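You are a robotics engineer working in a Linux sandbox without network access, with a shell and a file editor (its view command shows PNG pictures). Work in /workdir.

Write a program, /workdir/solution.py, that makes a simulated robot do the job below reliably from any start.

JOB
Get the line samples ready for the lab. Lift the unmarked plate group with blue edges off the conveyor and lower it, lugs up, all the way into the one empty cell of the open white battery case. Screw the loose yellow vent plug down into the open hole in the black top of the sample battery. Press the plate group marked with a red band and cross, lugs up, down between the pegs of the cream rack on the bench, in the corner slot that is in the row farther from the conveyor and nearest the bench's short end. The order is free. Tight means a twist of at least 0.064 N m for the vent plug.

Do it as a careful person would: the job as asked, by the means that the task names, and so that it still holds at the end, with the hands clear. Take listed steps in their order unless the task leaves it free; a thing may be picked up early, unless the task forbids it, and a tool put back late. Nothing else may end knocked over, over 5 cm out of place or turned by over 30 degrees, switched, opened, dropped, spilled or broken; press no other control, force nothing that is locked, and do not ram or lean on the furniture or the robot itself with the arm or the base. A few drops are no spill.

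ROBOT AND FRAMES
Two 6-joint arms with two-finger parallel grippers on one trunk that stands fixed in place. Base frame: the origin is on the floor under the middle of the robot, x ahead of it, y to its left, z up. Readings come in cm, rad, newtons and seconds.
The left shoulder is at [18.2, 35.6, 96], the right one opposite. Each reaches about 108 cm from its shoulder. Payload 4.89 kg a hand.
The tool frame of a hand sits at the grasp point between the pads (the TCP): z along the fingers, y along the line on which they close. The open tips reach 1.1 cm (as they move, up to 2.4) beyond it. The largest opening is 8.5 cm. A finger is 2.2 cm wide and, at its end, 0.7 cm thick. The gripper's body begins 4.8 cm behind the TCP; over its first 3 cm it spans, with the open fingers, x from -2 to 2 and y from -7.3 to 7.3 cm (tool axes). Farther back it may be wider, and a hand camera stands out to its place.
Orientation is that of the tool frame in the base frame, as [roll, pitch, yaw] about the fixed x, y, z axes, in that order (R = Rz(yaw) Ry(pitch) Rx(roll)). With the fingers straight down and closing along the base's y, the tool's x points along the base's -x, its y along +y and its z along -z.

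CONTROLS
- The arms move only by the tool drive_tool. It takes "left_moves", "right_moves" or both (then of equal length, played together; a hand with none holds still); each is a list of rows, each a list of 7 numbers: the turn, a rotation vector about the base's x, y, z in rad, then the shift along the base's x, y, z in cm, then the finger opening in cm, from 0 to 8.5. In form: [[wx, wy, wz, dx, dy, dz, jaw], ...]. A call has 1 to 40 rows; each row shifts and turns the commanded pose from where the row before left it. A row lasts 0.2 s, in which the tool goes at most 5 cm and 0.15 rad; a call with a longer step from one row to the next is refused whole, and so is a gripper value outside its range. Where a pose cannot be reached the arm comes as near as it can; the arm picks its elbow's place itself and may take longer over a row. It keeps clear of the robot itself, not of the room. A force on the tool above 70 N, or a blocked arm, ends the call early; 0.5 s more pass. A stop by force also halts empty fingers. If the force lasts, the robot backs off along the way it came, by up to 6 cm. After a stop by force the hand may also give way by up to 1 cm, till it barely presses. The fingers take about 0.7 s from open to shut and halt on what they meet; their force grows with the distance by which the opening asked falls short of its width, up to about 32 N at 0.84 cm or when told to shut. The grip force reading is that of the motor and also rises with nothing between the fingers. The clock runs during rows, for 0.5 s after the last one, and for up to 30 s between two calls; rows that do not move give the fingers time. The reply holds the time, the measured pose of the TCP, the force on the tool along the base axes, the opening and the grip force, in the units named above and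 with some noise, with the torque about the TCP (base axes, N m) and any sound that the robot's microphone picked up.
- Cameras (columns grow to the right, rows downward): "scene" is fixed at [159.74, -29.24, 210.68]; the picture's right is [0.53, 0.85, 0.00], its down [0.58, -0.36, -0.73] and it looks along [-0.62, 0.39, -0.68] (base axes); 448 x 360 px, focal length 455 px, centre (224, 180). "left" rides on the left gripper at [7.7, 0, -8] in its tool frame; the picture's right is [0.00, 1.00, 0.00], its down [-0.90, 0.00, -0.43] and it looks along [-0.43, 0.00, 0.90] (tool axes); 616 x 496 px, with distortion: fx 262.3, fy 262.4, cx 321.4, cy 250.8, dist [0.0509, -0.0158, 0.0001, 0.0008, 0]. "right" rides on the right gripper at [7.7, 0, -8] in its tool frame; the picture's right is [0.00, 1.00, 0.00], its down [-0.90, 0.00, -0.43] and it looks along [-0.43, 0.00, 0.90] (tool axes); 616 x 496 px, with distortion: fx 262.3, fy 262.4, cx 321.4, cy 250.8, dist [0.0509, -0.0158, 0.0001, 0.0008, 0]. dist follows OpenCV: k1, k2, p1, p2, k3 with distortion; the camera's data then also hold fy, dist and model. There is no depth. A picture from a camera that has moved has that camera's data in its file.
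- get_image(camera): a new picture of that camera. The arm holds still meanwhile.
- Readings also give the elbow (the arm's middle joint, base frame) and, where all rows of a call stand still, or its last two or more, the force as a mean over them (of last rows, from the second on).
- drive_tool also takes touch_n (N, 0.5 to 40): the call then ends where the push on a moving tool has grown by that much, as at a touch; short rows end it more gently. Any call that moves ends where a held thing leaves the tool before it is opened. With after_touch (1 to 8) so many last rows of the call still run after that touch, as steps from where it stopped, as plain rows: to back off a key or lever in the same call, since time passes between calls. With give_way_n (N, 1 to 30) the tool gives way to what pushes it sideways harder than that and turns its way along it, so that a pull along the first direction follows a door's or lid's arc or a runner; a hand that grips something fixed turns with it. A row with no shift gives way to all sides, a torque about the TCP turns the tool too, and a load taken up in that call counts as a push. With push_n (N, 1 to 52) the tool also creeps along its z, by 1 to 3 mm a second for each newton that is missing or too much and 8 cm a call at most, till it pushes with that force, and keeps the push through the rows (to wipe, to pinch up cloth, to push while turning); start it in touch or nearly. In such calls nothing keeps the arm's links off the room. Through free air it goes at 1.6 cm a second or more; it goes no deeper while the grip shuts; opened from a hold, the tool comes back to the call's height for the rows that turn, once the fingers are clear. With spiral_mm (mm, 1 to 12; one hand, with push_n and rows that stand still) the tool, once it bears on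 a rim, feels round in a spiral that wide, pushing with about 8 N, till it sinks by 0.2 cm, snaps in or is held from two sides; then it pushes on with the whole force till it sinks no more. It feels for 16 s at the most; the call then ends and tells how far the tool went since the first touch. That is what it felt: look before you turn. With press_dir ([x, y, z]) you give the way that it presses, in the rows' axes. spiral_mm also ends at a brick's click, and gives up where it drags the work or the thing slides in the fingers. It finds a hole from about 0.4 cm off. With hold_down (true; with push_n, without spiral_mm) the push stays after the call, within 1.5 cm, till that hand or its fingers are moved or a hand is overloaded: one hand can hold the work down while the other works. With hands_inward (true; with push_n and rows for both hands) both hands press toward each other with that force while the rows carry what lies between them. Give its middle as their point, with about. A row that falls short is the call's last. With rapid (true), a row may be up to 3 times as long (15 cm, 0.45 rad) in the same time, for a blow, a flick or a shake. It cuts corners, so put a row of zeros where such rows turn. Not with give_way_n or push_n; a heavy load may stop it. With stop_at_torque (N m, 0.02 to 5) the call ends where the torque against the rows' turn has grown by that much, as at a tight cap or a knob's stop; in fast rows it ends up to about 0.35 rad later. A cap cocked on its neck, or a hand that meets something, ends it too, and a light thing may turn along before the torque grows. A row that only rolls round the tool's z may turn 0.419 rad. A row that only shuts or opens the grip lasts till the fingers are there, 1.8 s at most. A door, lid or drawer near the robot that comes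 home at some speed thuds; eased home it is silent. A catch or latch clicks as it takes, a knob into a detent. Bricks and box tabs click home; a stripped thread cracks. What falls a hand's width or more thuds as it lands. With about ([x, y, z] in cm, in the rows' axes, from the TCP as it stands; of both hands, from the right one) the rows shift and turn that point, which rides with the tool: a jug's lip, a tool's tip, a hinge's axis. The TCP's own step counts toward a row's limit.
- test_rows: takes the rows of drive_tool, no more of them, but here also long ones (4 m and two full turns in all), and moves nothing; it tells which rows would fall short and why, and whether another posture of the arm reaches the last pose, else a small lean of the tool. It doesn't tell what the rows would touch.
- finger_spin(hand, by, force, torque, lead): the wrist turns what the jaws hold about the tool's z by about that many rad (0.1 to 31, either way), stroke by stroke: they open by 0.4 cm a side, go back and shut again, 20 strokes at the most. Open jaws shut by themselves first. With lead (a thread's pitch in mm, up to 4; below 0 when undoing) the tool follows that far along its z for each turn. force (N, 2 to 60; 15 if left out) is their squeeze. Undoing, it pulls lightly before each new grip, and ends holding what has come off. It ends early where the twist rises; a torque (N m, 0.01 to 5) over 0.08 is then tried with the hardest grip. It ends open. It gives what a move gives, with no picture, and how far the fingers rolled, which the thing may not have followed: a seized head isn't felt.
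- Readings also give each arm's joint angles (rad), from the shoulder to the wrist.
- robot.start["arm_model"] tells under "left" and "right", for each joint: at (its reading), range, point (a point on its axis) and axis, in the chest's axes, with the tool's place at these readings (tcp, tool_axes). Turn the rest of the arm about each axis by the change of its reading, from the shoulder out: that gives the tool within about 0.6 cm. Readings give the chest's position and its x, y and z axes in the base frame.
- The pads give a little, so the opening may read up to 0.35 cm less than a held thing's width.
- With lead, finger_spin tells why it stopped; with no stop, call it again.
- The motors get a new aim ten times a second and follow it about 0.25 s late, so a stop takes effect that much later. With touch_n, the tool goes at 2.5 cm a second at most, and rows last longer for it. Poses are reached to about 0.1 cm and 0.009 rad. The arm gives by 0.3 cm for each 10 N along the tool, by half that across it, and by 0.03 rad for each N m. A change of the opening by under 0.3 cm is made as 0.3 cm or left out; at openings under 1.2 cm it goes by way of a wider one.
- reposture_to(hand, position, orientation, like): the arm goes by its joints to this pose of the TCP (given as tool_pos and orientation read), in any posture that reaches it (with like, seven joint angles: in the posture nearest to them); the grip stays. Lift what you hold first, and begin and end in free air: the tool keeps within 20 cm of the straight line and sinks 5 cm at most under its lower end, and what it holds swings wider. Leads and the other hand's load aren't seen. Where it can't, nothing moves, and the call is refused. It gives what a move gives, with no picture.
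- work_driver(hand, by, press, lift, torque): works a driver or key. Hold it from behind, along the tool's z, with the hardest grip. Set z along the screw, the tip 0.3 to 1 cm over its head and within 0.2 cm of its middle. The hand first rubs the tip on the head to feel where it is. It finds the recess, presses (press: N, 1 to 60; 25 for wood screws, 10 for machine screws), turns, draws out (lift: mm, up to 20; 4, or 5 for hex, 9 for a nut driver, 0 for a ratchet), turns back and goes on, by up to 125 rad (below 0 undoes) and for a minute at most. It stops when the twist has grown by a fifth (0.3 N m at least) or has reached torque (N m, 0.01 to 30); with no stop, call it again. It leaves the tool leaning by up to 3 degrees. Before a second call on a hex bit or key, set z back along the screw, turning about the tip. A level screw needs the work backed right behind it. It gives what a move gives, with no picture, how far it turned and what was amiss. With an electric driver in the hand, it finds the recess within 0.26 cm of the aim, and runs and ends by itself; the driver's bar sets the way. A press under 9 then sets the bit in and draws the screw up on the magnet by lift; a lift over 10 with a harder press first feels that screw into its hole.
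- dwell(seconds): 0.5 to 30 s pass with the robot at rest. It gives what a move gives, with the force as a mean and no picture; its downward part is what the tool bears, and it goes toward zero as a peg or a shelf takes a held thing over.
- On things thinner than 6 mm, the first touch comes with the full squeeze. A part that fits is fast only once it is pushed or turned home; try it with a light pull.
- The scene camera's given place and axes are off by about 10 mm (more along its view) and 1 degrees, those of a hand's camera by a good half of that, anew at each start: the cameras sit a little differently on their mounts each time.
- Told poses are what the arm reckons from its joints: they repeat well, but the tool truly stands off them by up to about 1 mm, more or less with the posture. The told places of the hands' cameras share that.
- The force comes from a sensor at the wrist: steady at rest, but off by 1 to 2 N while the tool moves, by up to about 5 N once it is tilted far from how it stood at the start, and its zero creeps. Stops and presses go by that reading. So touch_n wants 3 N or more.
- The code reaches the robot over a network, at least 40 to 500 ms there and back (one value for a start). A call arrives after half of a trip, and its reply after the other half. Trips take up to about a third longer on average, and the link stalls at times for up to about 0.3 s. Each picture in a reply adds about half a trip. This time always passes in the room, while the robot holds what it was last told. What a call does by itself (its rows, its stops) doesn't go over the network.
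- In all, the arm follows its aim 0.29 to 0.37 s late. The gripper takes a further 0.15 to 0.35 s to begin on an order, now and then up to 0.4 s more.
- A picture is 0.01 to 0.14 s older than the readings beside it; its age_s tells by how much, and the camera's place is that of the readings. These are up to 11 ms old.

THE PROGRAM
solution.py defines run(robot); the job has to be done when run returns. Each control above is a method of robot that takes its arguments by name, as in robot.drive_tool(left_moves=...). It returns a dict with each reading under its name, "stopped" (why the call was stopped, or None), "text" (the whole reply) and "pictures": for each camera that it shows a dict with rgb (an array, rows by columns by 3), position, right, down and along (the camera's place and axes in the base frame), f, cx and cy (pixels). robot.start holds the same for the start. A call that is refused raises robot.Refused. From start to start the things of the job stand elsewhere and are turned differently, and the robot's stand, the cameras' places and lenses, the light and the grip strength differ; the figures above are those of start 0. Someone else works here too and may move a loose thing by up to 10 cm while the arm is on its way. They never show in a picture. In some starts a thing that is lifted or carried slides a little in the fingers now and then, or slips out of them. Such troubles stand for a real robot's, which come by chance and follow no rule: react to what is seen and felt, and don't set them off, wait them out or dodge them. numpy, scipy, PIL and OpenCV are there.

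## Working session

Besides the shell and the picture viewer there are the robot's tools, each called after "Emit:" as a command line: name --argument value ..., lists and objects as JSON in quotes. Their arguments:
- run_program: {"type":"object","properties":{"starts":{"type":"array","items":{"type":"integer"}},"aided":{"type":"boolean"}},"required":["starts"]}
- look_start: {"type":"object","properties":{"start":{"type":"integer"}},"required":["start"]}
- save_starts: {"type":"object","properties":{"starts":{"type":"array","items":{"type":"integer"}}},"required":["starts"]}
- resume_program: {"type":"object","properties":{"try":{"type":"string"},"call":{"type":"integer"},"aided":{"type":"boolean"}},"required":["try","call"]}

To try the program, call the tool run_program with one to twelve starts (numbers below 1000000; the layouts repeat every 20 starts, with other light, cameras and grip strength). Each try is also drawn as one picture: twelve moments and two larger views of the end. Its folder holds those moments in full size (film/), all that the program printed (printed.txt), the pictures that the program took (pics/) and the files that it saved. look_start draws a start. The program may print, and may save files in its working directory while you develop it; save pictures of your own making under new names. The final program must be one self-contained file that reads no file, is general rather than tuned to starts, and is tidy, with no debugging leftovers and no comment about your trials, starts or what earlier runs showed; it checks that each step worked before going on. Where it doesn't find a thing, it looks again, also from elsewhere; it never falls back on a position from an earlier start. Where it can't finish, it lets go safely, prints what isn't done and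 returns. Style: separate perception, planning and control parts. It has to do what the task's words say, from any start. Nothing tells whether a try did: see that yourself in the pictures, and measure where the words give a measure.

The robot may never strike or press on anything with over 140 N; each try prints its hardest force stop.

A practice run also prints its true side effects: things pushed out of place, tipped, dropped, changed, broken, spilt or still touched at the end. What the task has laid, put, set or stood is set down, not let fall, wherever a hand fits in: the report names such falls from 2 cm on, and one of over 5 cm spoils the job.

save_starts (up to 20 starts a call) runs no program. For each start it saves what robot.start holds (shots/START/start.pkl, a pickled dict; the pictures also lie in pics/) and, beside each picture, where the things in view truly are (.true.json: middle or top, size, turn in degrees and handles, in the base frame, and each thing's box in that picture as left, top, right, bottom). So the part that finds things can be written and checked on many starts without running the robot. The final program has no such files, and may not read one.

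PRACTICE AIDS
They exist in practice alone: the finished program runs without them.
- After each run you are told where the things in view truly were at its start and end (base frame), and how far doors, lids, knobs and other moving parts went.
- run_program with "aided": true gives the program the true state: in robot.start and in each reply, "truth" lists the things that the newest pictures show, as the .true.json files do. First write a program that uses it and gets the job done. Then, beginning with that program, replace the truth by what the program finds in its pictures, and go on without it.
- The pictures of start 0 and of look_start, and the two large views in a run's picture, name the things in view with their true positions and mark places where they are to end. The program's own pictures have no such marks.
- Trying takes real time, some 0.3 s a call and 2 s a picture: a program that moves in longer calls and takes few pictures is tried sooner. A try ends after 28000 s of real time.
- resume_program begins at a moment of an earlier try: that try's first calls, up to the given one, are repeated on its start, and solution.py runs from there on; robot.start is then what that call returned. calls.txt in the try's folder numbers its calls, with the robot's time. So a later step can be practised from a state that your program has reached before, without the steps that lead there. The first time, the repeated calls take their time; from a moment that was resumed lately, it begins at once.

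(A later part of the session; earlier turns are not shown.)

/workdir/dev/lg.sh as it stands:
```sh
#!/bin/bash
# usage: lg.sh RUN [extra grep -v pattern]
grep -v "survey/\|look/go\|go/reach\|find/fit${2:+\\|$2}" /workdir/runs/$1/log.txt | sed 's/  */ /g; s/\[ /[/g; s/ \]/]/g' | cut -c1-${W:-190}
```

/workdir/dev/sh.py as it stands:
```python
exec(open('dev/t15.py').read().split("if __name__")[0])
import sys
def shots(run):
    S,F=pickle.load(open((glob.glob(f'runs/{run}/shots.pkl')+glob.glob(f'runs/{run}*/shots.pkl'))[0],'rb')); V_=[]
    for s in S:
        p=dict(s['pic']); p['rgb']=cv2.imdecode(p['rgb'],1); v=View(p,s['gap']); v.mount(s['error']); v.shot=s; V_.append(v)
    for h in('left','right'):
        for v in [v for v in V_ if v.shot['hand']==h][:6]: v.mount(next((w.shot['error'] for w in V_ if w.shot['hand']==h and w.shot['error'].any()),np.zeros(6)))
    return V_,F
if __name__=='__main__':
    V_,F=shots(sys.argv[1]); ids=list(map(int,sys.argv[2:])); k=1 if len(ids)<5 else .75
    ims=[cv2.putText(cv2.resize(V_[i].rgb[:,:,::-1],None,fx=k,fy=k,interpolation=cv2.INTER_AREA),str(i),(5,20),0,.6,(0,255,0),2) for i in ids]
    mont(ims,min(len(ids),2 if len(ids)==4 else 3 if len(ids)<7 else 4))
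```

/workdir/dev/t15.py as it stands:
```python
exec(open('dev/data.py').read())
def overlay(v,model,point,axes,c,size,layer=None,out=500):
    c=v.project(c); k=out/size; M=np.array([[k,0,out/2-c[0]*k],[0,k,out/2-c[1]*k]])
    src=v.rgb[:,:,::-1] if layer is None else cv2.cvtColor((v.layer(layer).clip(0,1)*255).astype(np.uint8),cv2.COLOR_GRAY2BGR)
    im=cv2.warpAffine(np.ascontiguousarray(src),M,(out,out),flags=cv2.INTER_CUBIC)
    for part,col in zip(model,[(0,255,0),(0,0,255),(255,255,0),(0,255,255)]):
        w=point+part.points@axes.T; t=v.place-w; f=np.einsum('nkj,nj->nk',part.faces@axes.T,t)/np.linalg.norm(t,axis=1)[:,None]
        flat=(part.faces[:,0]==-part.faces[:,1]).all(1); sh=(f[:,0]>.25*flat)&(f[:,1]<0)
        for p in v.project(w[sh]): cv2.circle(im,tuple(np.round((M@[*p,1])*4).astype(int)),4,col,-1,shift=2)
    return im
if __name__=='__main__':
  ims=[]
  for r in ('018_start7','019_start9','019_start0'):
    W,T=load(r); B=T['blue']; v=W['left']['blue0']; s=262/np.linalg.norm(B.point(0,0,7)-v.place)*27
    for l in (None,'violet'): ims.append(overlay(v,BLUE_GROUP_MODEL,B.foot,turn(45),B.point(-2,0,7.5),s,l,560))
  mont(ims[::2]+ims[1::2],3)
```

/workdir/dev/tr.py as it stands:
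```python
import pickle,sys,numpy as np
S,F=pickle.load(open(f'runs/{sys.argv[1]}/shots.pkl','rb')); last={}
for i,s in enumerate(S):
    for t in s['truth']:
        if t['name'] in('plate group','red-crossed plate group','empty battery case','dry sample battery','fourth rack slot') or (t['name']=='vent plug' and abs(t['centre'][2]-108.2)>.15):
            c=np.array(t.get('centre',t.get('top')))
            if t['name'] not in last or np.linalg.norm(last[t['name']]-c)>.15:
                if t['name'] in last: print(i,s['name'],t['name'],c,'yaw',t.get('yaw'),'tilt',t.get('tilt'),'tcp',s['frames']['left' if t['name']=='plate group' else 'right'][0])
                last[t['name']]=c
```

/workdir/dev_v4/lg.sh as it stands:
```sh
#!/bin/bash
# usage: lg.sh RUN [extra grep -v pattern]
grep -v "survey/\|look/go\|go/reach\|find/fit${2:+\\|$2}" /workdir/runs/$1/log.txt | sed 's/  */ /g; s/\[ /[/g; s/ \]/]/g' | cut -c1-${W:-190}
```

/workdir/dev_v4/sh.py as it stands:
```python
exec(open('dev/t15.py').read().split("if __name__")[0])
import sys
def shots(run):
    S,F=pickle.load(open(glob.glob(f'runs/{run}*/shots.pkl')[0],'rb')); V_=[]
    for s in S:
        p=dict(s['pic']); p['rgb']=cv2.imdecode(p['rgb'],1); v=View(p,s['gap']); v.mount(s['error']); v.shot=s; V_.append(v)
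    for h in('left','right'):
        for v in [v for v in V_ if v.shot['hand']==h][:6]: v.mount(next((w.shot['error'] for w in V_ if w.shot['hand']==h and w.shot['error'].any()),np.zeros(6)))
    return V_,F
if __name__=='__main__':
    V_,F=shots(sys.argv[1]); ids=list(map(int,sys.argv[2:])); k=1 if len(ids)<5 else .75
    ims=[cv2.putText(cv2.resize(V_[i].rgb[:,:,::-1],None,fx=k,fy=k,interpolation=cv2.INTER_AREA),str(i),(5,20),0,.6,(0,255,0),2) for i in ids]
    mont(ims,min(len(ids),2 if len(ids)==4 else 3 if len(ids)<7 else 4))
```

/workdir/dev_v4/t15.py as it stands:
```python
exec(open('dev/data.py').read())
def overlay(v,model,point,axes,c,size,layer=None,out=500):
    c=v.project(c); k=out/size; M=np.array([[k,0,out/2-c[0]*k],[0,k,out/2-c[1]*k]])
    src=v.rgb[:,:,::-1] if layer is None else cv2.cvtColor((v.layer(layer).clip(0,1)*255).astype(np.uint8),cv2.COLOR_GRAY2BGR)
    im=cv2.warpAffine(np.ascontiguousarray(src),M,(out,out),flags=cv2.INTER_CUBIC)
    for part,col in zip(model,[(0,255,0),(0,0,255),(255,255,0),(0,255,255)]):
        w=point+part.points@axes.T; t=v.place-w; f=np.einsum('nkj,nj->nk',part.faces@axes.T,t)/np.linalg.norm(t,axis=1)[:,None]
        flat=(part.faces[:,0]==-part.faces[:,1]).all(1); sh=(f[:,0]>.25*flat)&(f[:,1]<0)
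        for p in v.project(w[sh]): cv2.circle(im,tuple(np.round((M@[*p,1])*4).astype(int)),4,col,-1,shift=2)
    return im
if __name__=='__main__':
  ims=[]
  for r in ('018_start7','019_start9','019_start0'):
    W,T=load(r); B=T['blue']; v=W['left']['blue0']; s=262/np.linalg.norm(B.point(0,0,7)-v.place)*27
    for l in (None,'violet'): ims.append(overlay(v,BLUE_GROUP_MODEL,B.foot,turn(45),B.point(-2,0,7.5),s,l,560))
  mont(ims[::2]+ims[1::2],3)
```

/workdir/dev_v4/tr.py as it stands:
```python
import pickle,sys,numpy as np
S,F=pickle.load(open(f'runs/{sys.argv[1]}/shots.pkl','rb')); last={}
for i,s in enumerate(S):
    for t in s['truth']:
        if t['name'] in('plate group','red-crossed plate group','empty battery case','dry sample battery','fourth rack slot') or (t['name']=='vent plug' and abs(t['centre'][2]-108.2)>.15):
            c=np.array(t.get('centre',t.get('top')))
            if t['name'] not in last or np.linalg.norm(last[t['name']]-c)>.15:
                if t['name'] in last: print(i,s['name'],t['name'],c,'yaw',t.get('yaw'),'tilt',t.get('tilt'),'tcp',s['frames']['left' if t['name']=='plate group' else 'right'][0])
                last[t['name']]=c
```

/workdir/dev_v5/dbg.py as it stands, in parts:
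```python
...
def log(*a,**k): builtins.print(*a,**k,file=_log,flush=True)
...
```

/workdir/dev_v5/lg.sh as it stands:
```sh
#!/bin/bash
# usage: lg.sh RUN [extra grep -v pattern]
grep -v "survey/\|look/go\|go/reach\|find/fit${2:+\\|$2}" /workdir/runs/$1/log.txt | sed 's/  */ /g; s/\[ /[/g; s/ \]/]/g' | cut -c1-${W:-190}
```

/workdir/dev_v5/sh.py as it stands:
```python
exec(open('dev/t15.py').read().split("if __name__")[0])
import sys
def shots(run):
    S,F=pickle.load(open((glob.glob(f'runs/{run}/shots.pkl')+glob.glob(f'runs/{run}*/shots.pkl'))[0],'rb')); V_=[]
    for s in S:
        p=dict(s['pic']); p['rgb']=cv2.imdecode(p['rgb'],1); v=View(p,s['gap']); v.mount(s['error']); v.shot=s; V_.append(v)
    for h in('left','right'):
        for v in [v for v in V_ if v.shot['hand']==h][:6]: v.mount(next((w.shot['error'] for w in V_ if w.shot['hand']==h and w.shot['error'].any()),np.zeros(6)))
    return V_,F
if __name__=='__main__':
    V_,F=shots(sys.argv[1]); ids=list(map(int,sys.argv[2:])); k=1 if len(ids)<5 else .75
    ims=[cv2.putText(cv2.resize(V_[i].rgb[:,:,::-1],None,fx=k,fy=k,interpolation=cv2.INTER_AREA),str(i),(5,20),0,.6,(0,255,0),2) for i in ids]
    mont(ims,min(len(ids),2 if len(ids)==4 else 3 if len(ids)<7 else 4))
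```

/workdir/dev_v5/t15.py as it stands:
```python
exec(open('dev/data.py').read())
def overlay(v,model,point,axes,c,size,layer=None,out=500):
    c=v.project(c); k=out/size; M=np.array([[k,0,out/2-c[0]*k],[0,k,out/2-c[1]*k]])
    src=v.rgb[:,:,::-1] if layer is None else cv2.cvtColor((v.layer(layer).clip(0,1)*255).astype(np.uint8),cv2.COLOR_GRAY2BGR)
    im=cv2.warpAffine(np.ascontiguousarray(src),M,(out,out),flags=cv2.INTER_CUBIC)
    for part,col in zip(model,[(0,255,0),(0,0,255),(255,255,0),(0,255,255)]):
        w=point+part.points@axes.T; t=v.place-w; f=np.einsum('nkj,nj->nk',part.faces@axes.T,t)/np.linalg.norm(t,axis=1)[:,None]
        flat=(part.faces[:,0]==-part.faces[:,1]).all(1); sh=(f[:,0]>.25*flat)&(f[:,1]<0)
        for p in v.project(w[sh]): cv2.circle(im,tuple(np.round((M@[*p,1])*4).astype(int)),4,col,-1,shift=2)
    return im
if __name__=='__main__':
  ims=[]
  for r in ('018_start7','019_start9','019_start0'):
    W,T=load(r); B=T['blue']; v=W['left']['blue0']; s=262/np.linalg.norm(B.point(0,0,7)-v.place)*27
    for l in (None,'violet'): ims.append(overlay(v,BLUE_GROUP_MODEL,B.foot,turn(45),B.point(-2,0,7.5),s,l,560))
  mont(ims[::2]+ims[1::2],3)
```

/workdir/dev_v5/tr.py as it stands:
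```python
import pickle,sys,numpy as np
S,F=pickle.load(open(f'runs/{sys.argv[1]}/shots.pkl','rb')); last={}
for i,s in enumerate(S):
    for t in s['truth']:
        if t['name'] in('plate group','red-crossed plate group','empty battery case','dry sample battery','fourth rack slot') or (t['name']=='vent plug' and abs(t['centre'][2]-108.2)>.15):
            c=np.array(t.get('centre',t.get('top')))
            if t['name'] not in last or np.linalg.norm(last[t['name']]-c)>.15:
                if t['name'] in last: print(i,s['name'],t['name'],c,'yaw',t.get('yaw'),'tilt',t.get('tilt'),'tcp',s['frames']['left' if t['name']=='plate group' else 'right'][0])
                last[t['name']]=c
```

```bash
cd /workdir; for r in 029_start55 029_start64 029_start75 029_start44; do echo == $r; python dev/tr.py $r | grep red | cut -c1-170; W=210 dev/lg.sh $r | grep "fit_held\|genexpr\|PRINT.*red" | head -22; done
```

```text
== 029_start55
25 work/cross_pegs red-crossed plate group [ 77.7   3.4 107.1] yaw 45.0 tilt 1 tcp [ 77.99   3.69 110.54]
29 work/locate/look red-crossed plate group [42.2 -3.1 97.5] yaw 45.0 tilt 0 tcp [ 42.11  -2.82 114.63]
32 work/cross_pegs red-crossed plate group [ 77.8   3.5 107. ] yaw 45.0 tilt 0 tcp [ 77.94   3.75 110.62]
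36 recover/trace/look red-crossed plate group [72.7  0.2 97.5] yaw 45.0 tilt 0 tcp [ 68.77  -2.19 119.18]
 fit <genexpr>/fit [0, 1, 2, 3, 4, 5] [71.12 -24.33 90.] -114.3 pitch -0.0 moved [0.02 0.14 0.] 0.65/0.60/1009 ERR dry sampl [0.02 0.03 0.05] -0.3 tilt 0
 fit <genexpr>/fit [0, 1, 2, 3, 4, 5] [69.24 -28.47 90.] -114.3 pitch -0.0 moved [-0.02 -0.02 0.] 0.62/0.05/902 
 fit <genexpr>/fit [0, 1, 2, 3, 4, 5] [75.27 -26.2 90.] 65.7 pitch -0.0 moved [0.16 -0.23 0.] 0.53/0.06/959 
 fit <genexpr>/fit [0, 1, 2, 3, 4, 5] [68.47 13.22 90.] 44.8 pitch -0.0 moved [0.3 0. 0.] 0.83/0.69/530 ERR empty bat [0.06 -0.04 0.] -0.2 tilt 0
 fit <genexpr>/fit [0, 1, 2, 3, 4, 5] [71.73 16.43 90.] 44.7 pitch -0.0 moved [0.47 0.14 0.] 0.79/0.73/426 
 fit <genexpr>/fit [0, 1, 2, 3, 4, 5] [65.24 9.99 90.] 44.6 pitch -0.0 moved [0.16 0.18 0.] 0.64/0.38/623 
 fit <genexpr>/fit [0, 1, 2, 3, 4, 5] [42.18 -2.99 90.] 45.2 pitch -0.0 moved [-0.04 0.06 0.] 0.76/0.67/593 ERR red-cross [-0.01 0.02 0.05] 0.2 tilt 0
 fit <genexpr>/fit [0, 1, 2, 3, 4, 5] [42.13 -6.69 90.] 144.8 pitch -0.0 moved [0.89 0.25 0.] 0.14/0.04/509 
 fit <genexpr>/fit [0, 1, 2, 3, 4, 5] [49.53 32.36 90.] 47.9 pitch -0.0 moved [0.14 0.76 0.] 0.11/0.00/195 
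 fit <genexpr>/fit [0, 1, 2, 3, 4, 5] [97.97 -2.06 90.] 45.0 pitch -0.0 moved [-0.06 -0.02 0.] 0.74/0.68/380 
 fit <genexpr>/fit [0, 1, 2, 3, 4, 5] [92.68 3.24 90.] 45.0 pitch -0.0 moved [-0.06 0.04 0.] 0.61/0.14/384 
 fit <genexpr>/fit [0, 1, 2, 3, 4, 5] [103.25 -7.36 90.] 45.1 pitch -0.0 moved [-0.08 -0.08 0.] 0.58/0.08/354 
 fit <genexpr>/fit [0, 1, 2, 3, 4, 5] [62.98 -4.89 90.] 0.0 pitch -0.0 moved [-0.02 -0.14 0.] 0.93/0.93/96 ERR vent plug [0.08 0.11 0.] -45.0 tilt 0
 fit <genexpr>/fit [0, 1, 2, 3, 4, 5] [79.25 -46. 90.] 0.0 pitch -0.0 moved [0. 0. 0.] 0.00/0.00/48 
 fit <genexpr>/fit [0, 1, 2, 3, 4, 5] [82.5 -39.25 90.] 0.0 pitch -0.0 moved [0. 0. 0.] 0.00/0.00/48 
 fit <genexpr>/fit [6, 7, 8, 9, 10, 11] [68.36 13.19 90.] 45.0 pitch -0.0 moved [0.04 -0.12 0.] 0.86/0.65/1014 ERR empty bat [-0.03 0.02 0.] 0.0 tilt 0
 fit <genexpr>/fit [6, 7, 8, 9, 10, 11] [65.16 9.96 90.] 45.0 pitch -0.0 moved [0.08 -0.14 0.] 0.80/0.04/875 
 fit <genexpr>/fit [6, 7, 8, 9, 10, 11] [71.6 16.4 90.] 45.0 pitch -0.0 moved [-0. -0.14 0.] 0.72/0.43/1150 
 fit <genexpr>/fit [6, 7, 8, 9, 10, 11] [107.5 54.2 92.] 45.0 pitch -0.0 moved [0.85 0.15 0.] 0.67/0.35/295 ERR plate gro [0.07 0.08 0.05] 0.0 tilt 0
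 fit <genexpr>/fit [6, 7, 8, 9, 10, 11] [107.68 53.96 92.] 41.6 pitch -0.0 moved [-2.36 -0.29 0.] 0.60/0.36/297 ERR plate gro [0.04 -0.22 0.05] -3.4 tilt 0
 fit <genexpr>/fit [6, 7, 8, 9, 10, 11] [106.06 52.82 92.] 41.9 pitch -0.0 moved [1.85 0.11 0.] 0.39/0.28/298 ERR plate gro [-1.93 0.01 0.05] -3.1 tilt 0
 fit <genexpr>/fit [6, 7, 8, 9, 10, 11] [111.43 56.16 92.] 38.0 pitch -0.0 moved [-1.08 -0.86 0.] 0.27/0.24/290 
== 029_start64
37 work/cross_pegs red-crossed plate group [ 77.8   3.4 103.8] yaw -135.0 tilt 0 tcp [ 77.85   3.43 110.55]
41 recover/trace/look red-crossed plate group [68.  -6.5 97.5] yaw -135.0 tilt 0 tcp [ 65.07  -9.27 119.15]
 fit <genexpr>/fit [0, 1, 2, 3, 4, 5] [81.42 -21.98 90.] 134.2 pitch -0.0 moved [-0.28 -0.31 0.] 0.69/0.67/812 ERR dry sampl [-0.14 -0.03 0.05] 0.2 tilt 0
 fit <genexpr>/fit [0, 1, 2, 3, 4, 5] [78.17 -25.12 90.] -45.8 pitch -0.0 moved [0.21 -0.32 0.] 0.56/0.06/846 
 fit <genexpr>/fit [0, 1, 2, 3, 4, 5] [78.25 -18.72 90.] 134.3 pitch -0.0 moved [0.02 -0.02 0.] 0.61/0.03/834 
 fit <genexpr>/fit [0, 1, 2, 3, 4, 5] [68.5 20.59 90.] 44.8 pitch -0.0 moved [0.24 0.24 0.] 0.90/0.89/364 ERR empty bat [-0. -0.29 0.] -0.2 tilt 0
 fit <genexpr>/fit [0, 1, 2, 3, 4, 5] [65.26 17.38 90.] 44.9 pitch -0.0 moved [0.1 0.08 0.] 0.68/0.58/474 
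 fit <genexpr>/fit [0, 1, 2, 3, 4, 5] [62.03 14.17 90.] 44.9 pitch -0.0 moved [0.14 0.1 0.] 0.49/0.26/594 
 fit <genexpr>/fit [0, 1, 2, 3, 4, 5] [42.28 4.49 90.] 45.3 pitch -0.0 moved [0.01 0.32 0.] 0.76/0.63/688 ERR red-cross [0.12 -0.14 0.05] 0.3 tilt 0
 fit <genexpr>/fit [0, 1, 2, 3, 4, 5] [42.53 -0.84 90.] 141.1 pitch -0.0 moved [-0.01 0.75 0.] 0.12/0.00/586 
 fit <genexpr>/fit [0, 1, 2, 3, 4, 5] [41.81 8.53 90.] 152.2 pitch -0.0 moved [0.54 -1.17 0.] 0.15/0.02/579 
 fit <genexpr>/fit [0, 1, 2, 3, 4, 5] [98.09 -2.16 90.] 45.0 pitch -0.0 moved [-0.22 -0. 0.] 0.75/0.66/261 
 fit <genexpr>/fit [0, 1, 2, 3, 4, 5] [92.83 3.16 90.] 45.0 pitch -0.0 moved [-0.18 0.06 0.] 0.58/0.13/302 
 fit <genexpr>/fit [0, 1, 2, 3, 4, 5] [103.39 -7.45 90.] 45.0 pitch -0.0 moved [-0.22 -0.06 0.] 0.62/0.10/204 
 fit <genexpr>/fit [0, 1, 2, 3, 4, 5] [63.1 -4.96 90.] 0.0 pitch -0.0 moved [0.1 0.04 0.] 0.93/0.93/96 ERR vent plug [0.2 0.04 0.] -45.0 tilt 0
 fit <genexpr>/fit [0, 1, 2, 3, 4, 5] [96.5 -27.25 90.] 0.0 pitch -0.0 moved [0. 0. 0.] 0.00/0.00/0 
 fit <genexpr>/fit [0, 1, 2, 3, 4, 5] [84.25 -17.5 90.] 0.0 pitch -0.0 moved [0. 0. 0.] 0.00/0.00/0 
 fit <genexpr>/fit [6, 7, 8, 9, 10, 11] [68.47 20.78 90.] 45.0 pitch -0.0 moved [0. 0.04 0.] 0.81/0.03/1197 ERR empty bat [0.11 -0.14 0.] 0.0 tilt 0
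 fit <genexpr>/fit [6, 7, 8, 9, 10, 11] [65.24 17.54 90.] 45.0 pitch -0.0 moved [0.02 0.04 0.] 0.75/0.04/1119 
 fit <genexpr>/fit [6, 7, 8, 9, 10, 11] [71.69 24. 90.] 45.0 pitch -0.0 moved [-0.04 0.04 0.] 0.72/0.07/1220 
 fit <genexpr>/fit [6, 7, 8, 9, 10, 11] [107.9 54.2 92.] 44.1 pitch -0.0 moved [0.61 0.05 0.] 0.66/0.37/298 ERR plate gro [0.36 -0.21 0.05] -0.9 tilt 0
 fit <genexpr>/fit [6, 7, 8, 9, 10, 11] [106.43 52.84 92.] 40.8 pitch -0.0 moved [1.61 0.06 0.] 0.38/0.24/298 ERR plate gro [-1.63 -0.25 0.05] -4.2 tilt 0
 fit <genexpr>/fit [6, 7, 8, 9, 10, 11] [107.96 53.99 92.] 41.6 pitch -0.0 moved [-2.51 -0.12 0.] 0.63/0.36/298 ERR plate gro [0.27 -0.39 0.05] -3.4 tilt 0
 fit <genexpr>/fit [6, 7, 8, 9, 10, 11] [110.23 56.81 92.] 52.4 pitch -0.0 moved [-1.87 0.48 0.] 0.35/0.21/298 
== 029_start75
25 work/cross_pegs red-crossed plate group [ 77.7   3.4 107.1] yaw 45.0 tilt 0 tcp [ 77.94   3.66 110.59]
29 recover/trace/look red-crossed plate group [ 58.4 -16.3  91.9] yaw 59.0 tilt 90 tcp [ 48.84  -9.07 128.46]
 fit <genexpr>/fit [0, 1, 2, 3, 4, 5] [71.13 -24.4 90.] -114.2 pitch -0.0 moved [-0.14 0.08 0.] 0.69/0.66/983 ERR dry sampl [0.08 0.07 0.05] -0.2 tilt 0
 fit <genexpr>/fit [0, 1, 2, 3, 4, 5] [69.28 -28.54 90.] -114.2 pitch -0.0 moved [-0.2 -0.06 0.] 0.68/0.05/876 
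 fit <genexpr>/fit [0, 1, 2, 3, 4, 5] [75.27 -26.24 90.] 65.8 pitch -0.0 moved [0.12 -0.25 0.] 0.58/0.06/934 
 fit <genexpr>/fit [0, 1, 2, 3, 4, 5] [68.48 12.92 90.] 44.9 pitch -0.0 moved [0.28 -0.04 0.] 0.83/0.81/516 ERR empty bat [-0.14 -0.25 0.] -0.1 tilt 0
 fit <genexpr>/fit [0, 1, 2, 3, 4, 5] [71.7 16.14 90.] 45.0 pitch -0.0 moved [0.24 -0.04 0.] 0.78/0.76/417 
 fit <genexpr>/fit [0, 1, 2, 3, 4, 5] [65.25 9.73 90.] 45.0 pitch -0.0 moved [0.16 0.16 0.] 0.65/0.44/614 
 fit <genexpr>/fit [0, 1, 2, 3, 4, 5] [42.32 -3.14 90.] 44.9 pitch -0.0 moved [-0.05 0.2 0.] 0.76/0.63/589 ERR red-cross [-0.01 -0.19 0.05] -0.1 tilt 0
 fit <genexpr>/fit [0, 1, 2, 3, 4, 5] [49.08 32.62 90.] 154.6 pitch -0.0 moved [1.2 -0.39 0.] 0.11/0.00/150 
 fit <genexpr>/fit [0, 1, 2, 3, 4, 5] [42.15 -6.81 90.] 144.2 pitch -0.0 moved [0.95 0.14 0.] 0.14/0.04/497 
 fit <genexpr>/fit [0, 1, 2, 3, 4, 5] [98.01 -2.24 90.] 45.0 pitch -0.0 moved [0.02 0. 0.] 0.78/0.67/375 
 fit <genexpr>/fit [0, 1, 2, 3, 4, 5] [92.76 3.1 90.] 45.0 pitch -0.0 moved [0.08 0.06 0.] 0.63/0.12/379 
 fit <genexpr>/fit [0, 1, 2, 3, 4, 5] [103.31 -7.53 90.] 45.0 pitch -0.0 moved [0.02 -0.06 0.] 0.61/0.08/346 
 fit <genexpr>/fit [0, 1, 2, 3, 4, 5] [63.04 -5.06 90.] 0.0 pitch -0.0 moved [0.04 -0.06 0.] 0.93/0.93/96 ERR vent plug [0.14 -0.06 0.] -45.0 tilt 0
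 fit <genexpr>/fit [0, 1, 2, 3, 4, 5] [80.25 -46.75 90.] 0.0 pitch -0.0 moved [0. 0. 0.] 0.00/0.00/48 
 fit <genexpr>/fit [0, 1, 2, 3, 4, 5] [88.25 -25. 90.] 0.0 pitch -0.0 moved [0. 0. 0.] 0.00/0.00/48 
 fit <genexpr>/fit [6, 7, 8, 9, 10, 11] [68.43 13.13 90.] 45.0 pitch -0.0 moved [0.04 0.14 0.] 0.73/0.09/982 ERR empty bat [-0.03 -0.07 0.] 0.0 tilt 0
 fit <genexpr>/fit [6, 7, 8, 9, 10, 11] [65.21 9.9 90.] 45.0 pitch -0.0 moved [-0.1 -0.04 0.] 0.72/0.00/871 
 fit <genexpr>/fit [6, 7, 8, 9, 10, 11] [71.67 16.36 90.] 45.1 pitch -0.0 moved [0.02 -0.22 0.] 0.61/0.11/1105 
 fit <genexpr>/fit [6, 7, 8, 9, 10, 11] [107.76 54.21 92.] 44.7 pitch -0.0 moved [1.03 -0.03 0.] 0.66/0.35/298 ERR plate gro [0.26 -0.1 0.05] -0.3 tilt 0
 fit <genexpr>/fit [6, 7, 8, 9, 10, 11] [107.74 53.96 92.] 41.6 pitch -0.0 moved [-2.15 -0.15 0.] 0.59/0.33/298 ERR plate gro [0.09 -0.26 0.05] -3.4 tilt 0
 fit <genexpr>/fit [6, 7, 8, 9, 10, 11] [106.25 52.78 92.] 41.0 pitch -0.0 moved [1.97 -0.01 0.] 0.39/0.25/298 ERR plate gro [-1.81 -0.17 0.05] -4.0 tilt 0
 fit <genexpr>/fit [6, 7, 8, 9, 10, 11] [110.59 57.17 92.] 50.2 pitch -0.0 moved [-0.87 0.14 0.] 0.33/0.19/287 
== 029_start44
25 work/cross_pegs red-crossed plate group [ 77.6   3.3 106.8] yaw -135.0 tilt 3 tcp [ 77.83   3.52 110.7 ]
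29 check/look red-crossed plate group [82.8 -1.5 98.3] yaw -135.0 tilt 0 tcp [ 77.67  -1.29 114.52]
 fit <genexpr>/fit [0, 1, 2, 3, 4, 5] [81.43 -22.02 90.] 134.2 pitch -0.0 moved [-0.32 -0.29 0.] 0.57/0.53/806 ERR dry sampl [-0.18 -0.01 0.05] 0.2 tilt 0
 fit <genexpr>/fit [0, 1, 2, 3, 4, 5] [78.16 -25.19 90.] -45.9 pitch -0.0 moved [0.25 -0.38 0.] 0.45/0.06/820 
 fit <genexpr>/fit [0, 1, 2, 3, 4, 5] [78.26 -18.76 90.] 134.1 pitch -0.0 moved [-0.02 -0. 0.] 0.51/0.04/828 
 fit <genexpr>/fit [0, 1, 2, 3, 4, 5] [68.51 20.69 90.] 44.8 pitch -0.0 moved [0.14 0.12 0.] 0.89/0.83/364 ERR empty bat [0.07 -0.23 0.] -0.2 tilt 0
 fit <genexpr>/fit [0, 1, 2, 3, 4, 5] [65.28 17.45 90.] 44.9 pitch -0.0 moved [0.16 0.12 0.] 0.68/0.60/471 
 fit <genexpr>/fit [0, 1, 2, 3, 4, 5] [71.73 23.9 90.] 45.0 pitch -0.0 moved [0.45 0.12 0.] 0.88/0.86/256 
 fit <genexpr>/fit [0, 1, 2, 3, 4, 5] [42.26 4.54 90.] 45.3 pitch -0.0 moved [0.04 0.02 0.] 0.75/0.62/690 ERR red-cross [0.15 -0.09 0.05] 0.3 tilt 0
 fit <genexpr>/fit [0, 1, 2, 3, 4, 5] [44.44 -0.29 90.] 138.1 pitch -0.0 moved [-0.91 -0.76 0.] 0.12/0.02/589 
 fit <genexpr>/fit [0, 1, 2, 3, 4, 5] [49.24 32.51 90.] 52.5 pitch -0.0 moved [0.24 1.77 0.] 0.13/0.00/174 
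 fit <genexpr>/fit [0, 1, 2, 3, 4, 5] [98.03 -2.16 90.] 45.0 pitch -0.0 moved [-0.26 0.04 0.] 0.75/0.70/266 
 fit <genexpr>/fit [0, 1, 2, 3, 4, 5] [92.76 3.15 90.] 45.0 pitch -0.0 moved [-0.06 -0.08 0.] 0.58/0.12/310 
 fit <genexpr>/fit [0, 1, 2, 3, 4, 5] [103.37 -7.44 90.] 45.1 pitch -0.0 moved [-0.22 -0.04 0.] 0.61/0.08/206 
 fit <genexpr>/fit [0, 1, 2, 3, 4, 5] [63.08 -4.96 90.] 0.0 pitch -0.0 moved [0.08 0.04 0.] 0.92/0.92/96 ERR vent plug [0.18 0.04 0.] -45.0 tilt 0
 fit <genexpr>/fit [0, 1, 2, 3, 4, 5] [96.25 -27.25 90.] 0.0 pitch -0.0 moved [0. 0. 0.] 0.00/0.00/0 
 fit <genexpr>/fit [0, 1, 2, 3, 4, 5] [89.25 -22.75 90.] 0.0 pitch -0.0 moved [0. 0. 0.] 0.00/0.00/0 
 fit <genexpr>/fit [6, 7, 8, 9, 10, 11] [68.31 20.78 90.] 44.9 pitch -0.0 moved [0.06 -0.02 0.] 0.87/0.53/1161 ERR empty bat [-0.01 -0.02 0.] -0.1 tilt 0
 fit <genexpr>/fit [6, 7, 8, 9, 10, 11] [65.07 17.54 90.] 44.9 pitch -0.0 moved [0.08 -0.02 0.] 0.81/0.46/1084 
 fit <genexpr>/fit [6, 7, 8, 9, 10, 11] [71.53 24. 90.] 44.9 pitch -0.0 moved [0.02 -0.02 0.] 0.76/0.41/1183 
 fit <genexpr>/fit [6, 7, 8, 9, 10, 11] [107.53 54.15 92.] 44.5 pitch -0.0 moved [0.83 0.09 0.] 0.70/0.40/295 ERR plate gro [0.05 0.01 0.05] -0.5 tilt 0
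 fit <genexpr>/fit [6, 7, 8, 9, 10, 11] [107.64 53.94 92.] 41.6 pitch -0.0 moved [-2.4 -0.29 0.] 0.64/0.40/297 ERR plate gro [0. -0.22 0.05] -3.4 tilt 0
 fit <genexpr>/fit [6, 7, 8, 9, 10, 11] [106.13 52.8 92.] 40.8 pitch -0.0 moved [1.89 0.08 0.] 0.42/0.32/298 ERR plate gro [-1.89 -0.09 0.05] -4.2 tilt 0
 fit <genexpr>/fit [6, 7, 8, 9, 10, 11] [102.51 50.27 92.] 14.5 pitch -0.0 moved [0.56 0.14 0.] 0.16/0.11/293 
```

```bash
cd /workdir; cat > dev/lg.sh <<'EOF'
#!/bin/bash
# usage: lg.sh RUN [extra grep -v pattern]
grep -v "survey/\|look/go\|go/reach\|find/fit\|genexpr>/fit \|find_fallen${2:+\\|$2}" /workdir/runs/$1/log.txt | sed 's/  */ /g; s/\[ /[/g; s/ \]/]/g' | cut -c1-${W:-190}
EOF
for r in 029_start55 029_start64 029_start44; do echo == $r; W=210 dev/lg.sh $r | grep "fit_held" | head -8; done; python dev/sh.py 029_start55 25 26 27 28
```

```text
== 029_start55
 fit fit_held/<genexpr> [25] [77.1 2.75 99.72] -135.1 pitch -3.6 moved [1.03 0. 0.12] 0.85/0.85/10 ERR red-cross [0.41 0.01 0.13] -0.1 tilt 1
 fit fit_held/<genexpr> [25] [76.72 2.57 99.19] -135.1 pitch -4.2 moved [1.46 -0.13 0.54] 0.89/0.89/10 ERR red-cross [0.69 -0.13 -0.44] -0.1 tilt 1
 fit fit_held/<genexpr> [25] [76.75 2.37 97.71] -135.1 pitch -1.9 moved [1.55 0.02 0.12] 0.30/0.22/56 ERR red-cross [1.09 0.03 -1.88] -0.1 tilt 1
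 fit fit_held/<genexpr> [25] [77.67 3.11 97.1] -135.1 pitch 4.2 moved [0.32 0.15 0.59] 0.32/0.30/169 ERR red-cross [0.96 0.15 -2.41] -0.1 tilt 1
 fit fit_held/<genexpr> [26, 27, 28] [77.88 3.39 99.61] -135.1 pitch 0.8 moved [0. 0.07 0.1] 0.44/0.20/614 ERR red-cross [-0.02 0.11 -0.04] -0.1 tilt 1
 fit fit_held/<genexpr> [26, 27, 28] [77.9 3.37 99.41] -135.1 pitch 0.5 moved [-0. 0.11 0.9] 0.44/0.12/614 ERR red-cross [-0.06 0.14 -0.24] -0.1 tilt 1
 fit fit_held/<genexpr> [26, 27, 28] [77.82 3.37 98.08] -135.1 pitch 0.2 moved [0.05 0.05 0.57] 0.31/0.00/628 ERR red-cross [-0.04 0.07 -1.57] -0.1 tilt 1
 fit fit_held/<genexpr> [26, 27, 28] [77.9 3.37 97.34] -135.1 pitch 0.5 moved [-0. 0.11 0.83] 0.26/0.00/644 ERR red-cross [-0.04 0.13 -2.31] -0.1 tilt 1
== 029_start64
 fit fit_held/<genexpr> [37] [77.42 3.42 98.92] -134.8 pitch -8.6 moved [0.24 -0.31 -0.67] 0.45/0.43/30 ERR red-cross [-0.48 -0.29 2.69] 0.2 tilt 0
 fit fit_held/<genexpr> [37] [77.3 3.14 98.08] -134.8 pitch -7.4 moved [0.55 -0.19 -0.55] 0.45/0.44/32 ERR red-cross [-0.21 -0.17 1.8] 0.2 tilt 0
 fit fit_held/<genexpr> [37] [78.34 3.96 96.69] -134.8 pitch 2.5 moved [-0.67 -0.03 -0.89] 0.56/0.35/59 ERR red-cross [-0.48 -0.02 0.41] 0.2 tilt 0
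 fit fit_held/<genexpr> [37] [77.97 3.55 96.52] -134.8 pitch 0.4 moved [-0.15 -0.01 -0.03] 0.64/0.37/63 ERR red-cross [-0.18 0.01 0.27] 0.2 tilt 0
 fit fit_held/<genexpr> [38, 39, 40] [78.03 3.38 98.88] -134.8 pitch 1.0 moved [-0.09 0.14 -0.67] 0.26/0.00/604 ERR red-cross [-0.06 0.17 2.63] 0.2 tilt 0
 fit fit_held/<genexpr> [38, 39, 40] [77.97 3.44 97.05] -134.8 pitch 1.0 moved [-0.07 0.06 -1.5] 0.34/0.00/614 ERR red-cross [-0.03 0.09 0.8] 0.2 tilt 0
 fit fit_held/<genexpr> [38, 39, 40] [77.94 3.47 96.32] -134.8 pitch 0.7 moved [-0.08 0.02 -1.23] 0.42/0.23/622 ERR red-cross [-0.06 0.05 0.07] 0.2 tilt 0
 fit fit_held/<genexpr> [38, 39, 40] [77.95 3.46 96.28] -134.8 pitch 0.7 moved [-0.09 0.02 -0.27] 0.42/0.23/623 ERR red-cross [-0.06 0.06 0.03] 0.2 tilt 0
== 029_start44
 fit fit_held/<genexpr> [25] [76.98 2.67 99.47] -135.1 pitch -5.5 moved [1.12 -0.03 -0.34] 0.86/0.85/22 ERR red-cross [0.18 -0.01 0.16] -0.1 tilt 3
 fit fit_held/<genexpr> [25] [76.86 2.55 99.51] -135.1 pitch -6.4 moved [1.4 -0.03 0.66] 0.86/0.85/22 ERR red-cross [0.23 -0.02 0.19] -0.1 tilt 3
 fit fit_held/<genexpr> [25] [76. 1.45 99.23] -135.1 pitch -11.0 moved [2.95 0.14 0.98] 0.78/0.77/22 ERR red-cross [0.94 0.15 -0.35] -0.1 tilt 3
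 fit fit_held/<genexpr> [25] [76.87 2.45 97.68] -135.1 pitch 0.6 moved [1.37 0.04 1.] 0.33/0.22/153 ERR red-cross [1.21 0.05 -1.56] -0.1 tilt 3
 fit fit_held/<genexpr> [26, 27, 28] [77.26 2.95 99.4] -135.1 pitch -3.5 moved [0.7 -0.06 -0.34] 0.45/0.31/503 ERR red-cross [0.03 -0.02 0.14] -0.1 tilt 3
 fit fit_held/<genexpr> [26, 27, 28] [77.35 2.93 99.07] -135.1 pitch -3.2 moved [0.69 0.03 0.33] 0.44/0.04/501 ERR red-cross [0. 0.06 -0.2] -0.1 tilt 3
 fit fit_held/<genexpr> [26, 27, 28] [77.25 2.99 99.08] -135.1 pitch -3.2 moved [0.78 -0.08 1.34] 0.45/0.24/513 ERR red-cross [0.03 -0.05 -0.19] -0.1 tilt 3
 fit fit_held/<genexpr> [26, 27, 28] [77.14 2.9 96.91] -135.1 pitch -3.2 moved [0.85 -0.11 0.17] 0.26/0.00/553 ERR red-cross [0.04 -0.08 -2.35] -0.1 tilt 3
```

View /workdir/v/a.png

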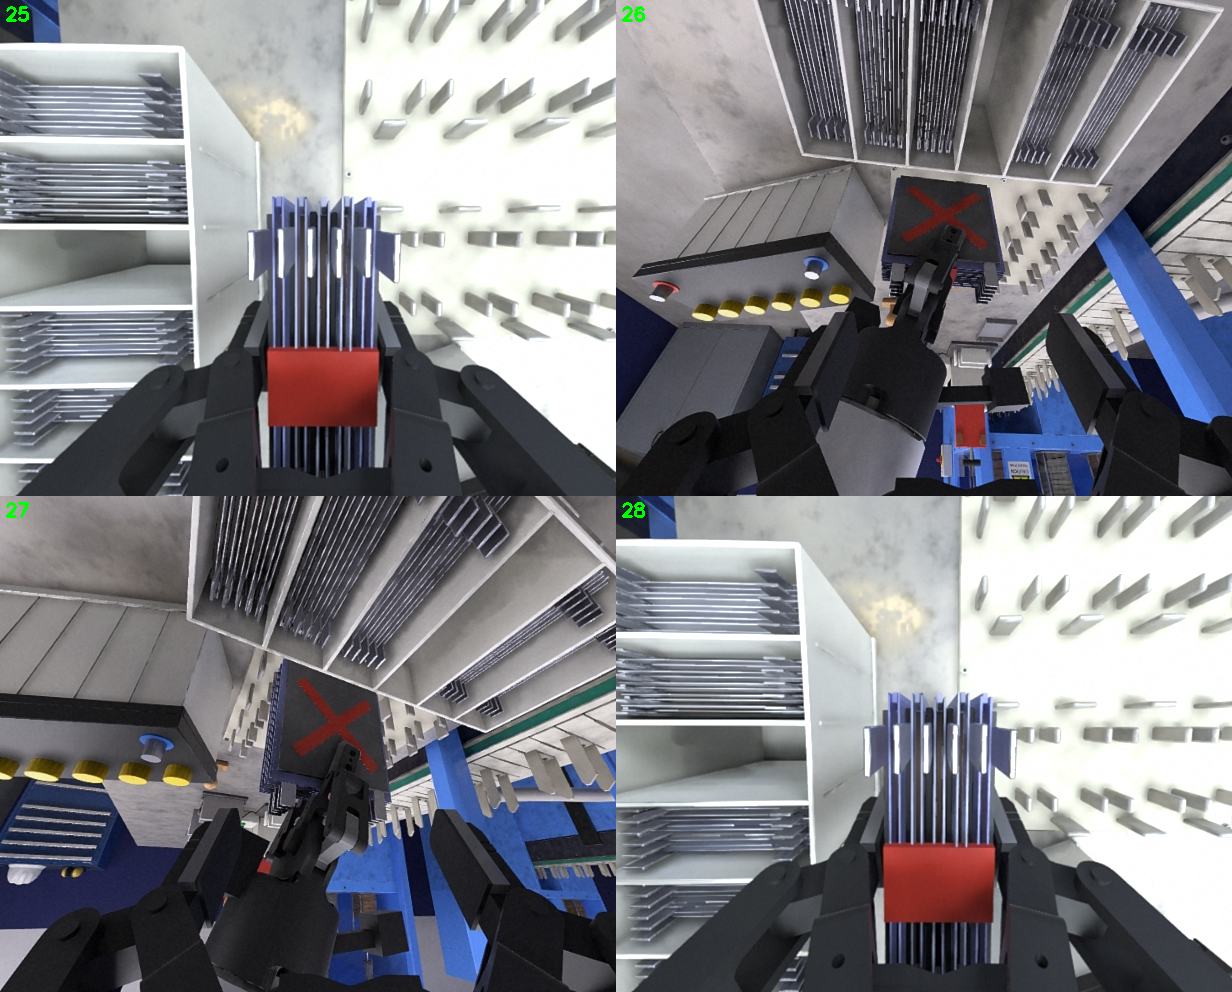

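```bash
cd /workdir; for r in $(ls runs | grep '^02[3-9]'); do n=$(grep -c "PRINT.*left the tool\|PRINT.*not in the fingers" runs/$r/log.txt); d=$(grep -c "DROP" runs/$r/log.txt); echo -n "$r:$n$([ $d -gt 0 ] && echo D) "; done; echo; for r in $(ls runs | grep '^02[3-9]'); do grep -h "^#.*left the tool" runs/$r/log.txt | sed 's/  */ /g; s/\[ /[/g' | cut -d' ' -f2-8 | sed "s/^/$r /"; done; grep -h "^#" runs/029_start75/log.txt | sed 's/  */ /g; s/\[ /[/g'| awk '$2>200 && $2<330' | cut -c1-150 | head -40
```

```text
023_start0:0 023_start1:0 023_start2:1 023_start3:0 023_start5:0 023_start6:0 023_start7:1 023_start8:0 024_start10:1 024_start11:1 024_start12:1 024_start13:0 024_start4:2 024_start9:1 025_start2:1 026_start0:0D 026_start1:0D 026_start3:0D 026_start5:0D 027_start11:5 027_start12:0 027_start13:0 027_start14:0 027_start15:0 027_start16:0 027_start17:0 027_start18:0 027_start19:0 027_start4:3 028_start21:0 028_start24:0 028_start29:0 028_start31:0 028_start35:0 028_start36:0 028_start37:1 028_start47:0 029_start44:0 029_start55:1 029_start64:3 029_start75:2 
023_start2 86 r work/lift/move [48.21 -1.98 109.26] 46/20.2
023_start7 554 l work/lift/move [105.33 44.62 109.12] 47/53.9
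024_start10 267 l work/lift/move [105.72 52.17 109.31] 45/52.0
024_start11 121 r go/reach/move [82.23 -1.69 111.25] 45/20.0
024_start12 423 l work/lift/move [104.49 43.96 111.1 ]
024_start4 388 r work/lift/move [62.88 -4.96 103.7 ]
024_start4 551 l work/lift/move [105.77 52.35 109.23] 45/51.9
024_start9 113 r enter/reach/move [85.96 -5.22 109.2 ]
025_start2 87 r move [48.91 -1.31 108.99] 46/20.0
027_start11 112 r bring/lift/move [62.78 -4.97 99.97] 113/-0.3
027_start11 294 r work/lift/move [43.87 -1.37 109.16] 45/20.3
027_start11 382 r work/lift/move [43.86 -1.32 110.65] 46/20.3
027_start11 535 l work/lift/move [105.2 51.76 109.77] 45/50.1
027_start11 610 l work/lift/move [104.81 51.57 111.91] 43/50.2
027_start4 316 r go/reach/move [67.97 0.08 110.68] -134/-14.7
027_start4 418 r go/reach/move [82.67 -1.43 110.56] -134/-14.7
028_start37 221 r go/reach/move [52.48 1.59 118.1 ]
029_start55 325 r go/reach/move [69.01 -1.94 118.04] -135/-20.0
029_start64 109 r bring/lift/move [63.03 -4.97 98.2 ]
029_start64 293 r work/screw/grip [87.67 -31.72 111.49] 42/4.9
029_start64 400 r go/reach/move [65.1 -9.31 110.74] -135/-15.1
029_start75 241 r go/reach/move [49.84 -8.06 118.41] -135/-20.1
029_start75 352 l work/lift/move [105.34 51.86 109.47] 44/50.0
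#80 201 r go/reach/move [42.56 -2.87 108.92] -135/-20.3 F [-0.2 -0.3 -0.5] T [0.05 -0.03 0.01] g 7.0 0.1 
#82 205 r take/meets/shift [42.51 -2.9 101.01] -135/-20.3 F [-1. 0.2 -0.6] T [-0.01 -0.15 -0.04] g 7.0 0.0 {'touch_n': 6} 
#83 207 r work/take/grip [42.49 -2.87 101.01] -135/-20.3 F [-2.3 1.1 -0.3] T [-0.06 -0.24 -0.07] g 3.96 32.6 
#84 210 r work/lift/move [42.47 -2.96 110.57] -135/-20.1 F [-0.3 -0.2 -13.6] T [0.11 -0.12 -0.01] g 3.96 32.1 
#85 216 r go/reach/move [54.35 -11.37 122.93] -135/-19.7 F [-0.4 0.1 -13.3] T [0.04 -0.12 -0.03] g 3.96 32.1 
#86 218 r go/reach/move [67.9 -2.81 118.99] -135/-20.0 F [-1.3 -0.5 -13. ] T [0.11 -0.22 -0.03] g 3.96 32.2 
#87 220 r go/reach/move [77.94 3.66 110.59] -135/-20.1 F [-0.8 -0.9 -12.7] T [0.16 -0.14 0. ] g 3.96 32.3 
#89 224 l go/reach/move [69.3 9.94 123.48] -38/24.8 F [-0.8 0.6 0. ] T [-0.09 -0.12 -0.01] g 8.52 0.0 
#91 226 l go/reach/move [67.05 7.05 118.54] -18/35.3 F [-1.2 0.5 0.7] T [-0.06 -0.1 0.02] g 8.52 0.1 
#94 231 l go/reach/move [38.05 54.99 129.9 ] 0/0.2 F [-0.3 -0.4 0.5] T [0.05 -0.05 0.01] g 8.52 0.1 
#95 233 r recover/grip [77.95 3.64 110.57] -135/-20.1 F [-1.2 0.4 -13.3] T [0.02 -0.22 -0.06] g 3.96 32.1 
#96 237 r go/reach/move [67.82 -2.86 119.04] -135/-20.1 F [0.1 0.2 -12.4] T [0.01 0. -0.01] g 3.96 32.4 
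#97 239 r go/reach/move [54.29 -11.29 123.06] -135/-20.1 F [-0.2 -0.7 -13.4] T [0.17 -0.08 0.02] g 3.96 32.7 
#98 241 r go/reach/move [49.84 -8.06 118.41] -135/-20.1 F [-0.7 -0.8 -0.9] T [0.15 -0.12 -0.01] g 0.0 24.7 stopped in row 4 (right hand): the held thi
#99 243 r recover/let_go/grip [49.81 -8.04 118.41] -135/-20.1 F [-1.1 -1. -0.9] T [0.16 -0.17 -0.01] g 7.08 0.1 
#100 245 r recover/move [49.81 -8.07 125.4 ] -135/-20.1 F [-0.4 0.1 -0.8] T [0. -0.08 -0.04] g 7.08 0.0 
#101 251 r go/reach/move [48.84 -9.07 128.46] 38/5.1 F [-0.7 -0.3 -0.6] T [0.04 -0.09 -0.02] g 7.08 0.0 
#103 253 r go/reach/move [49.65 -9.47 128.43] 88/5.0 F [-0.8 0. -0.5] T [-0.01 -0.11 -0.02] g 7.08 0.1 
#105 257 r go/reach/move [48.42 -7.98 128.43] -12/5.0 F [0.3 0. -0.3] T [0. 0.04 -0.01] g 7.08 0.0 
#107 263 r go/reach/move [50.66 -9.03 128.45] 138/4.7 F [0.1 -0.4 0.4] T [0.03 0.02 -0.01] g 7.08 0.0 
#109 270 r go/reach/move [49.2 -7.28 128.44] -62/5.3 F [0. -0.6 0.4] T [0.1 0.03 -0.01] g 7.08 0.0 
#111 297 r go/reach/move [51.95 -12.39 117.41] 98/9.8 F [-0.2 -0.4 -0.2] T [0.04 -0.02 0. ] g 7.08 0.1 
#113 300 r go/reach/move [51.91 -12.39 117.45] 33/10.0 F [-0.2 -0.1 -0.5] T [0.01 -0.02 -0.01] g 7.08 0.0 
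#115 303 r recover/grip [51.92 -12.39 117.46] 33/10.0 F [-0.3 -0.3 -0.4] T [0.03 -0.04 -0.02] g 7.08 0.1 
#116 304 r recover/let_go/grip [51.92 -12.39 117.46] 33/10.0 F [-0.2 -0.1 -0.5] T [0.01 -0.02 -0.02] g 7.08 0.0 
#117 307 r go/reach/move [51.82 -12.39 116.72] 98/10.2 F [0. 0. 0.3] T [-0.02 0.01 -0.01] g 7.08 0.0 
#119 310 r go/reach/move [51.82 -12.35 116.69] 33/10.0 F [0.2 -0.1 0.2] T [0. 0.05 0. ] g 7.08 0.2 
#121 313 r recover/grip [51.82 -12.36 116.68] 33/10.0 F [-0.2 -0.3 0. ] T [0.02 -0.01 -0.01] g 7.08 0.1 
#122 315 r recover/let_go/grip [51.82 -12.36 116.68] 33/10.0 F [0. -0.5 0.4] T [0.05 0.03 0. ] g 7.08 0.0 
#123 318 r go/reach/move [51.94 -12.39 116.54] 98/10.0 F [-0.3 -0.5 -0.4] T [0.06 -0.04 -0.01] g 7.08 0.2 
#125 321 r go/reach/move [51.85 -12.3 116.55] 33/10.1 F [-0.1 -0.7 0.4] T [0.09 0.02 0. ] g 7.08 0.1 
#127 324 r recover/grip [51.84 -12.29 116.54] 33/10.1 F [-0.1 -0.8 0.8] T [0.09 0.01 0. ] g 7.08 0.0 
#128 325 r recover/let_go/grip [51.84 -12.29 116.54] 33/10.1 F [-0.2 -0.8 0.4] T [0.12 -0.01 0.01] g 7.08 0.1 
#129 328 r go/reach/move [38.01 -39.89 129.95] -0/-0.1 F [-0.5 -0.2 0.3] T [0.01 -0.04 -0.03] g 7.08 0.1 
```

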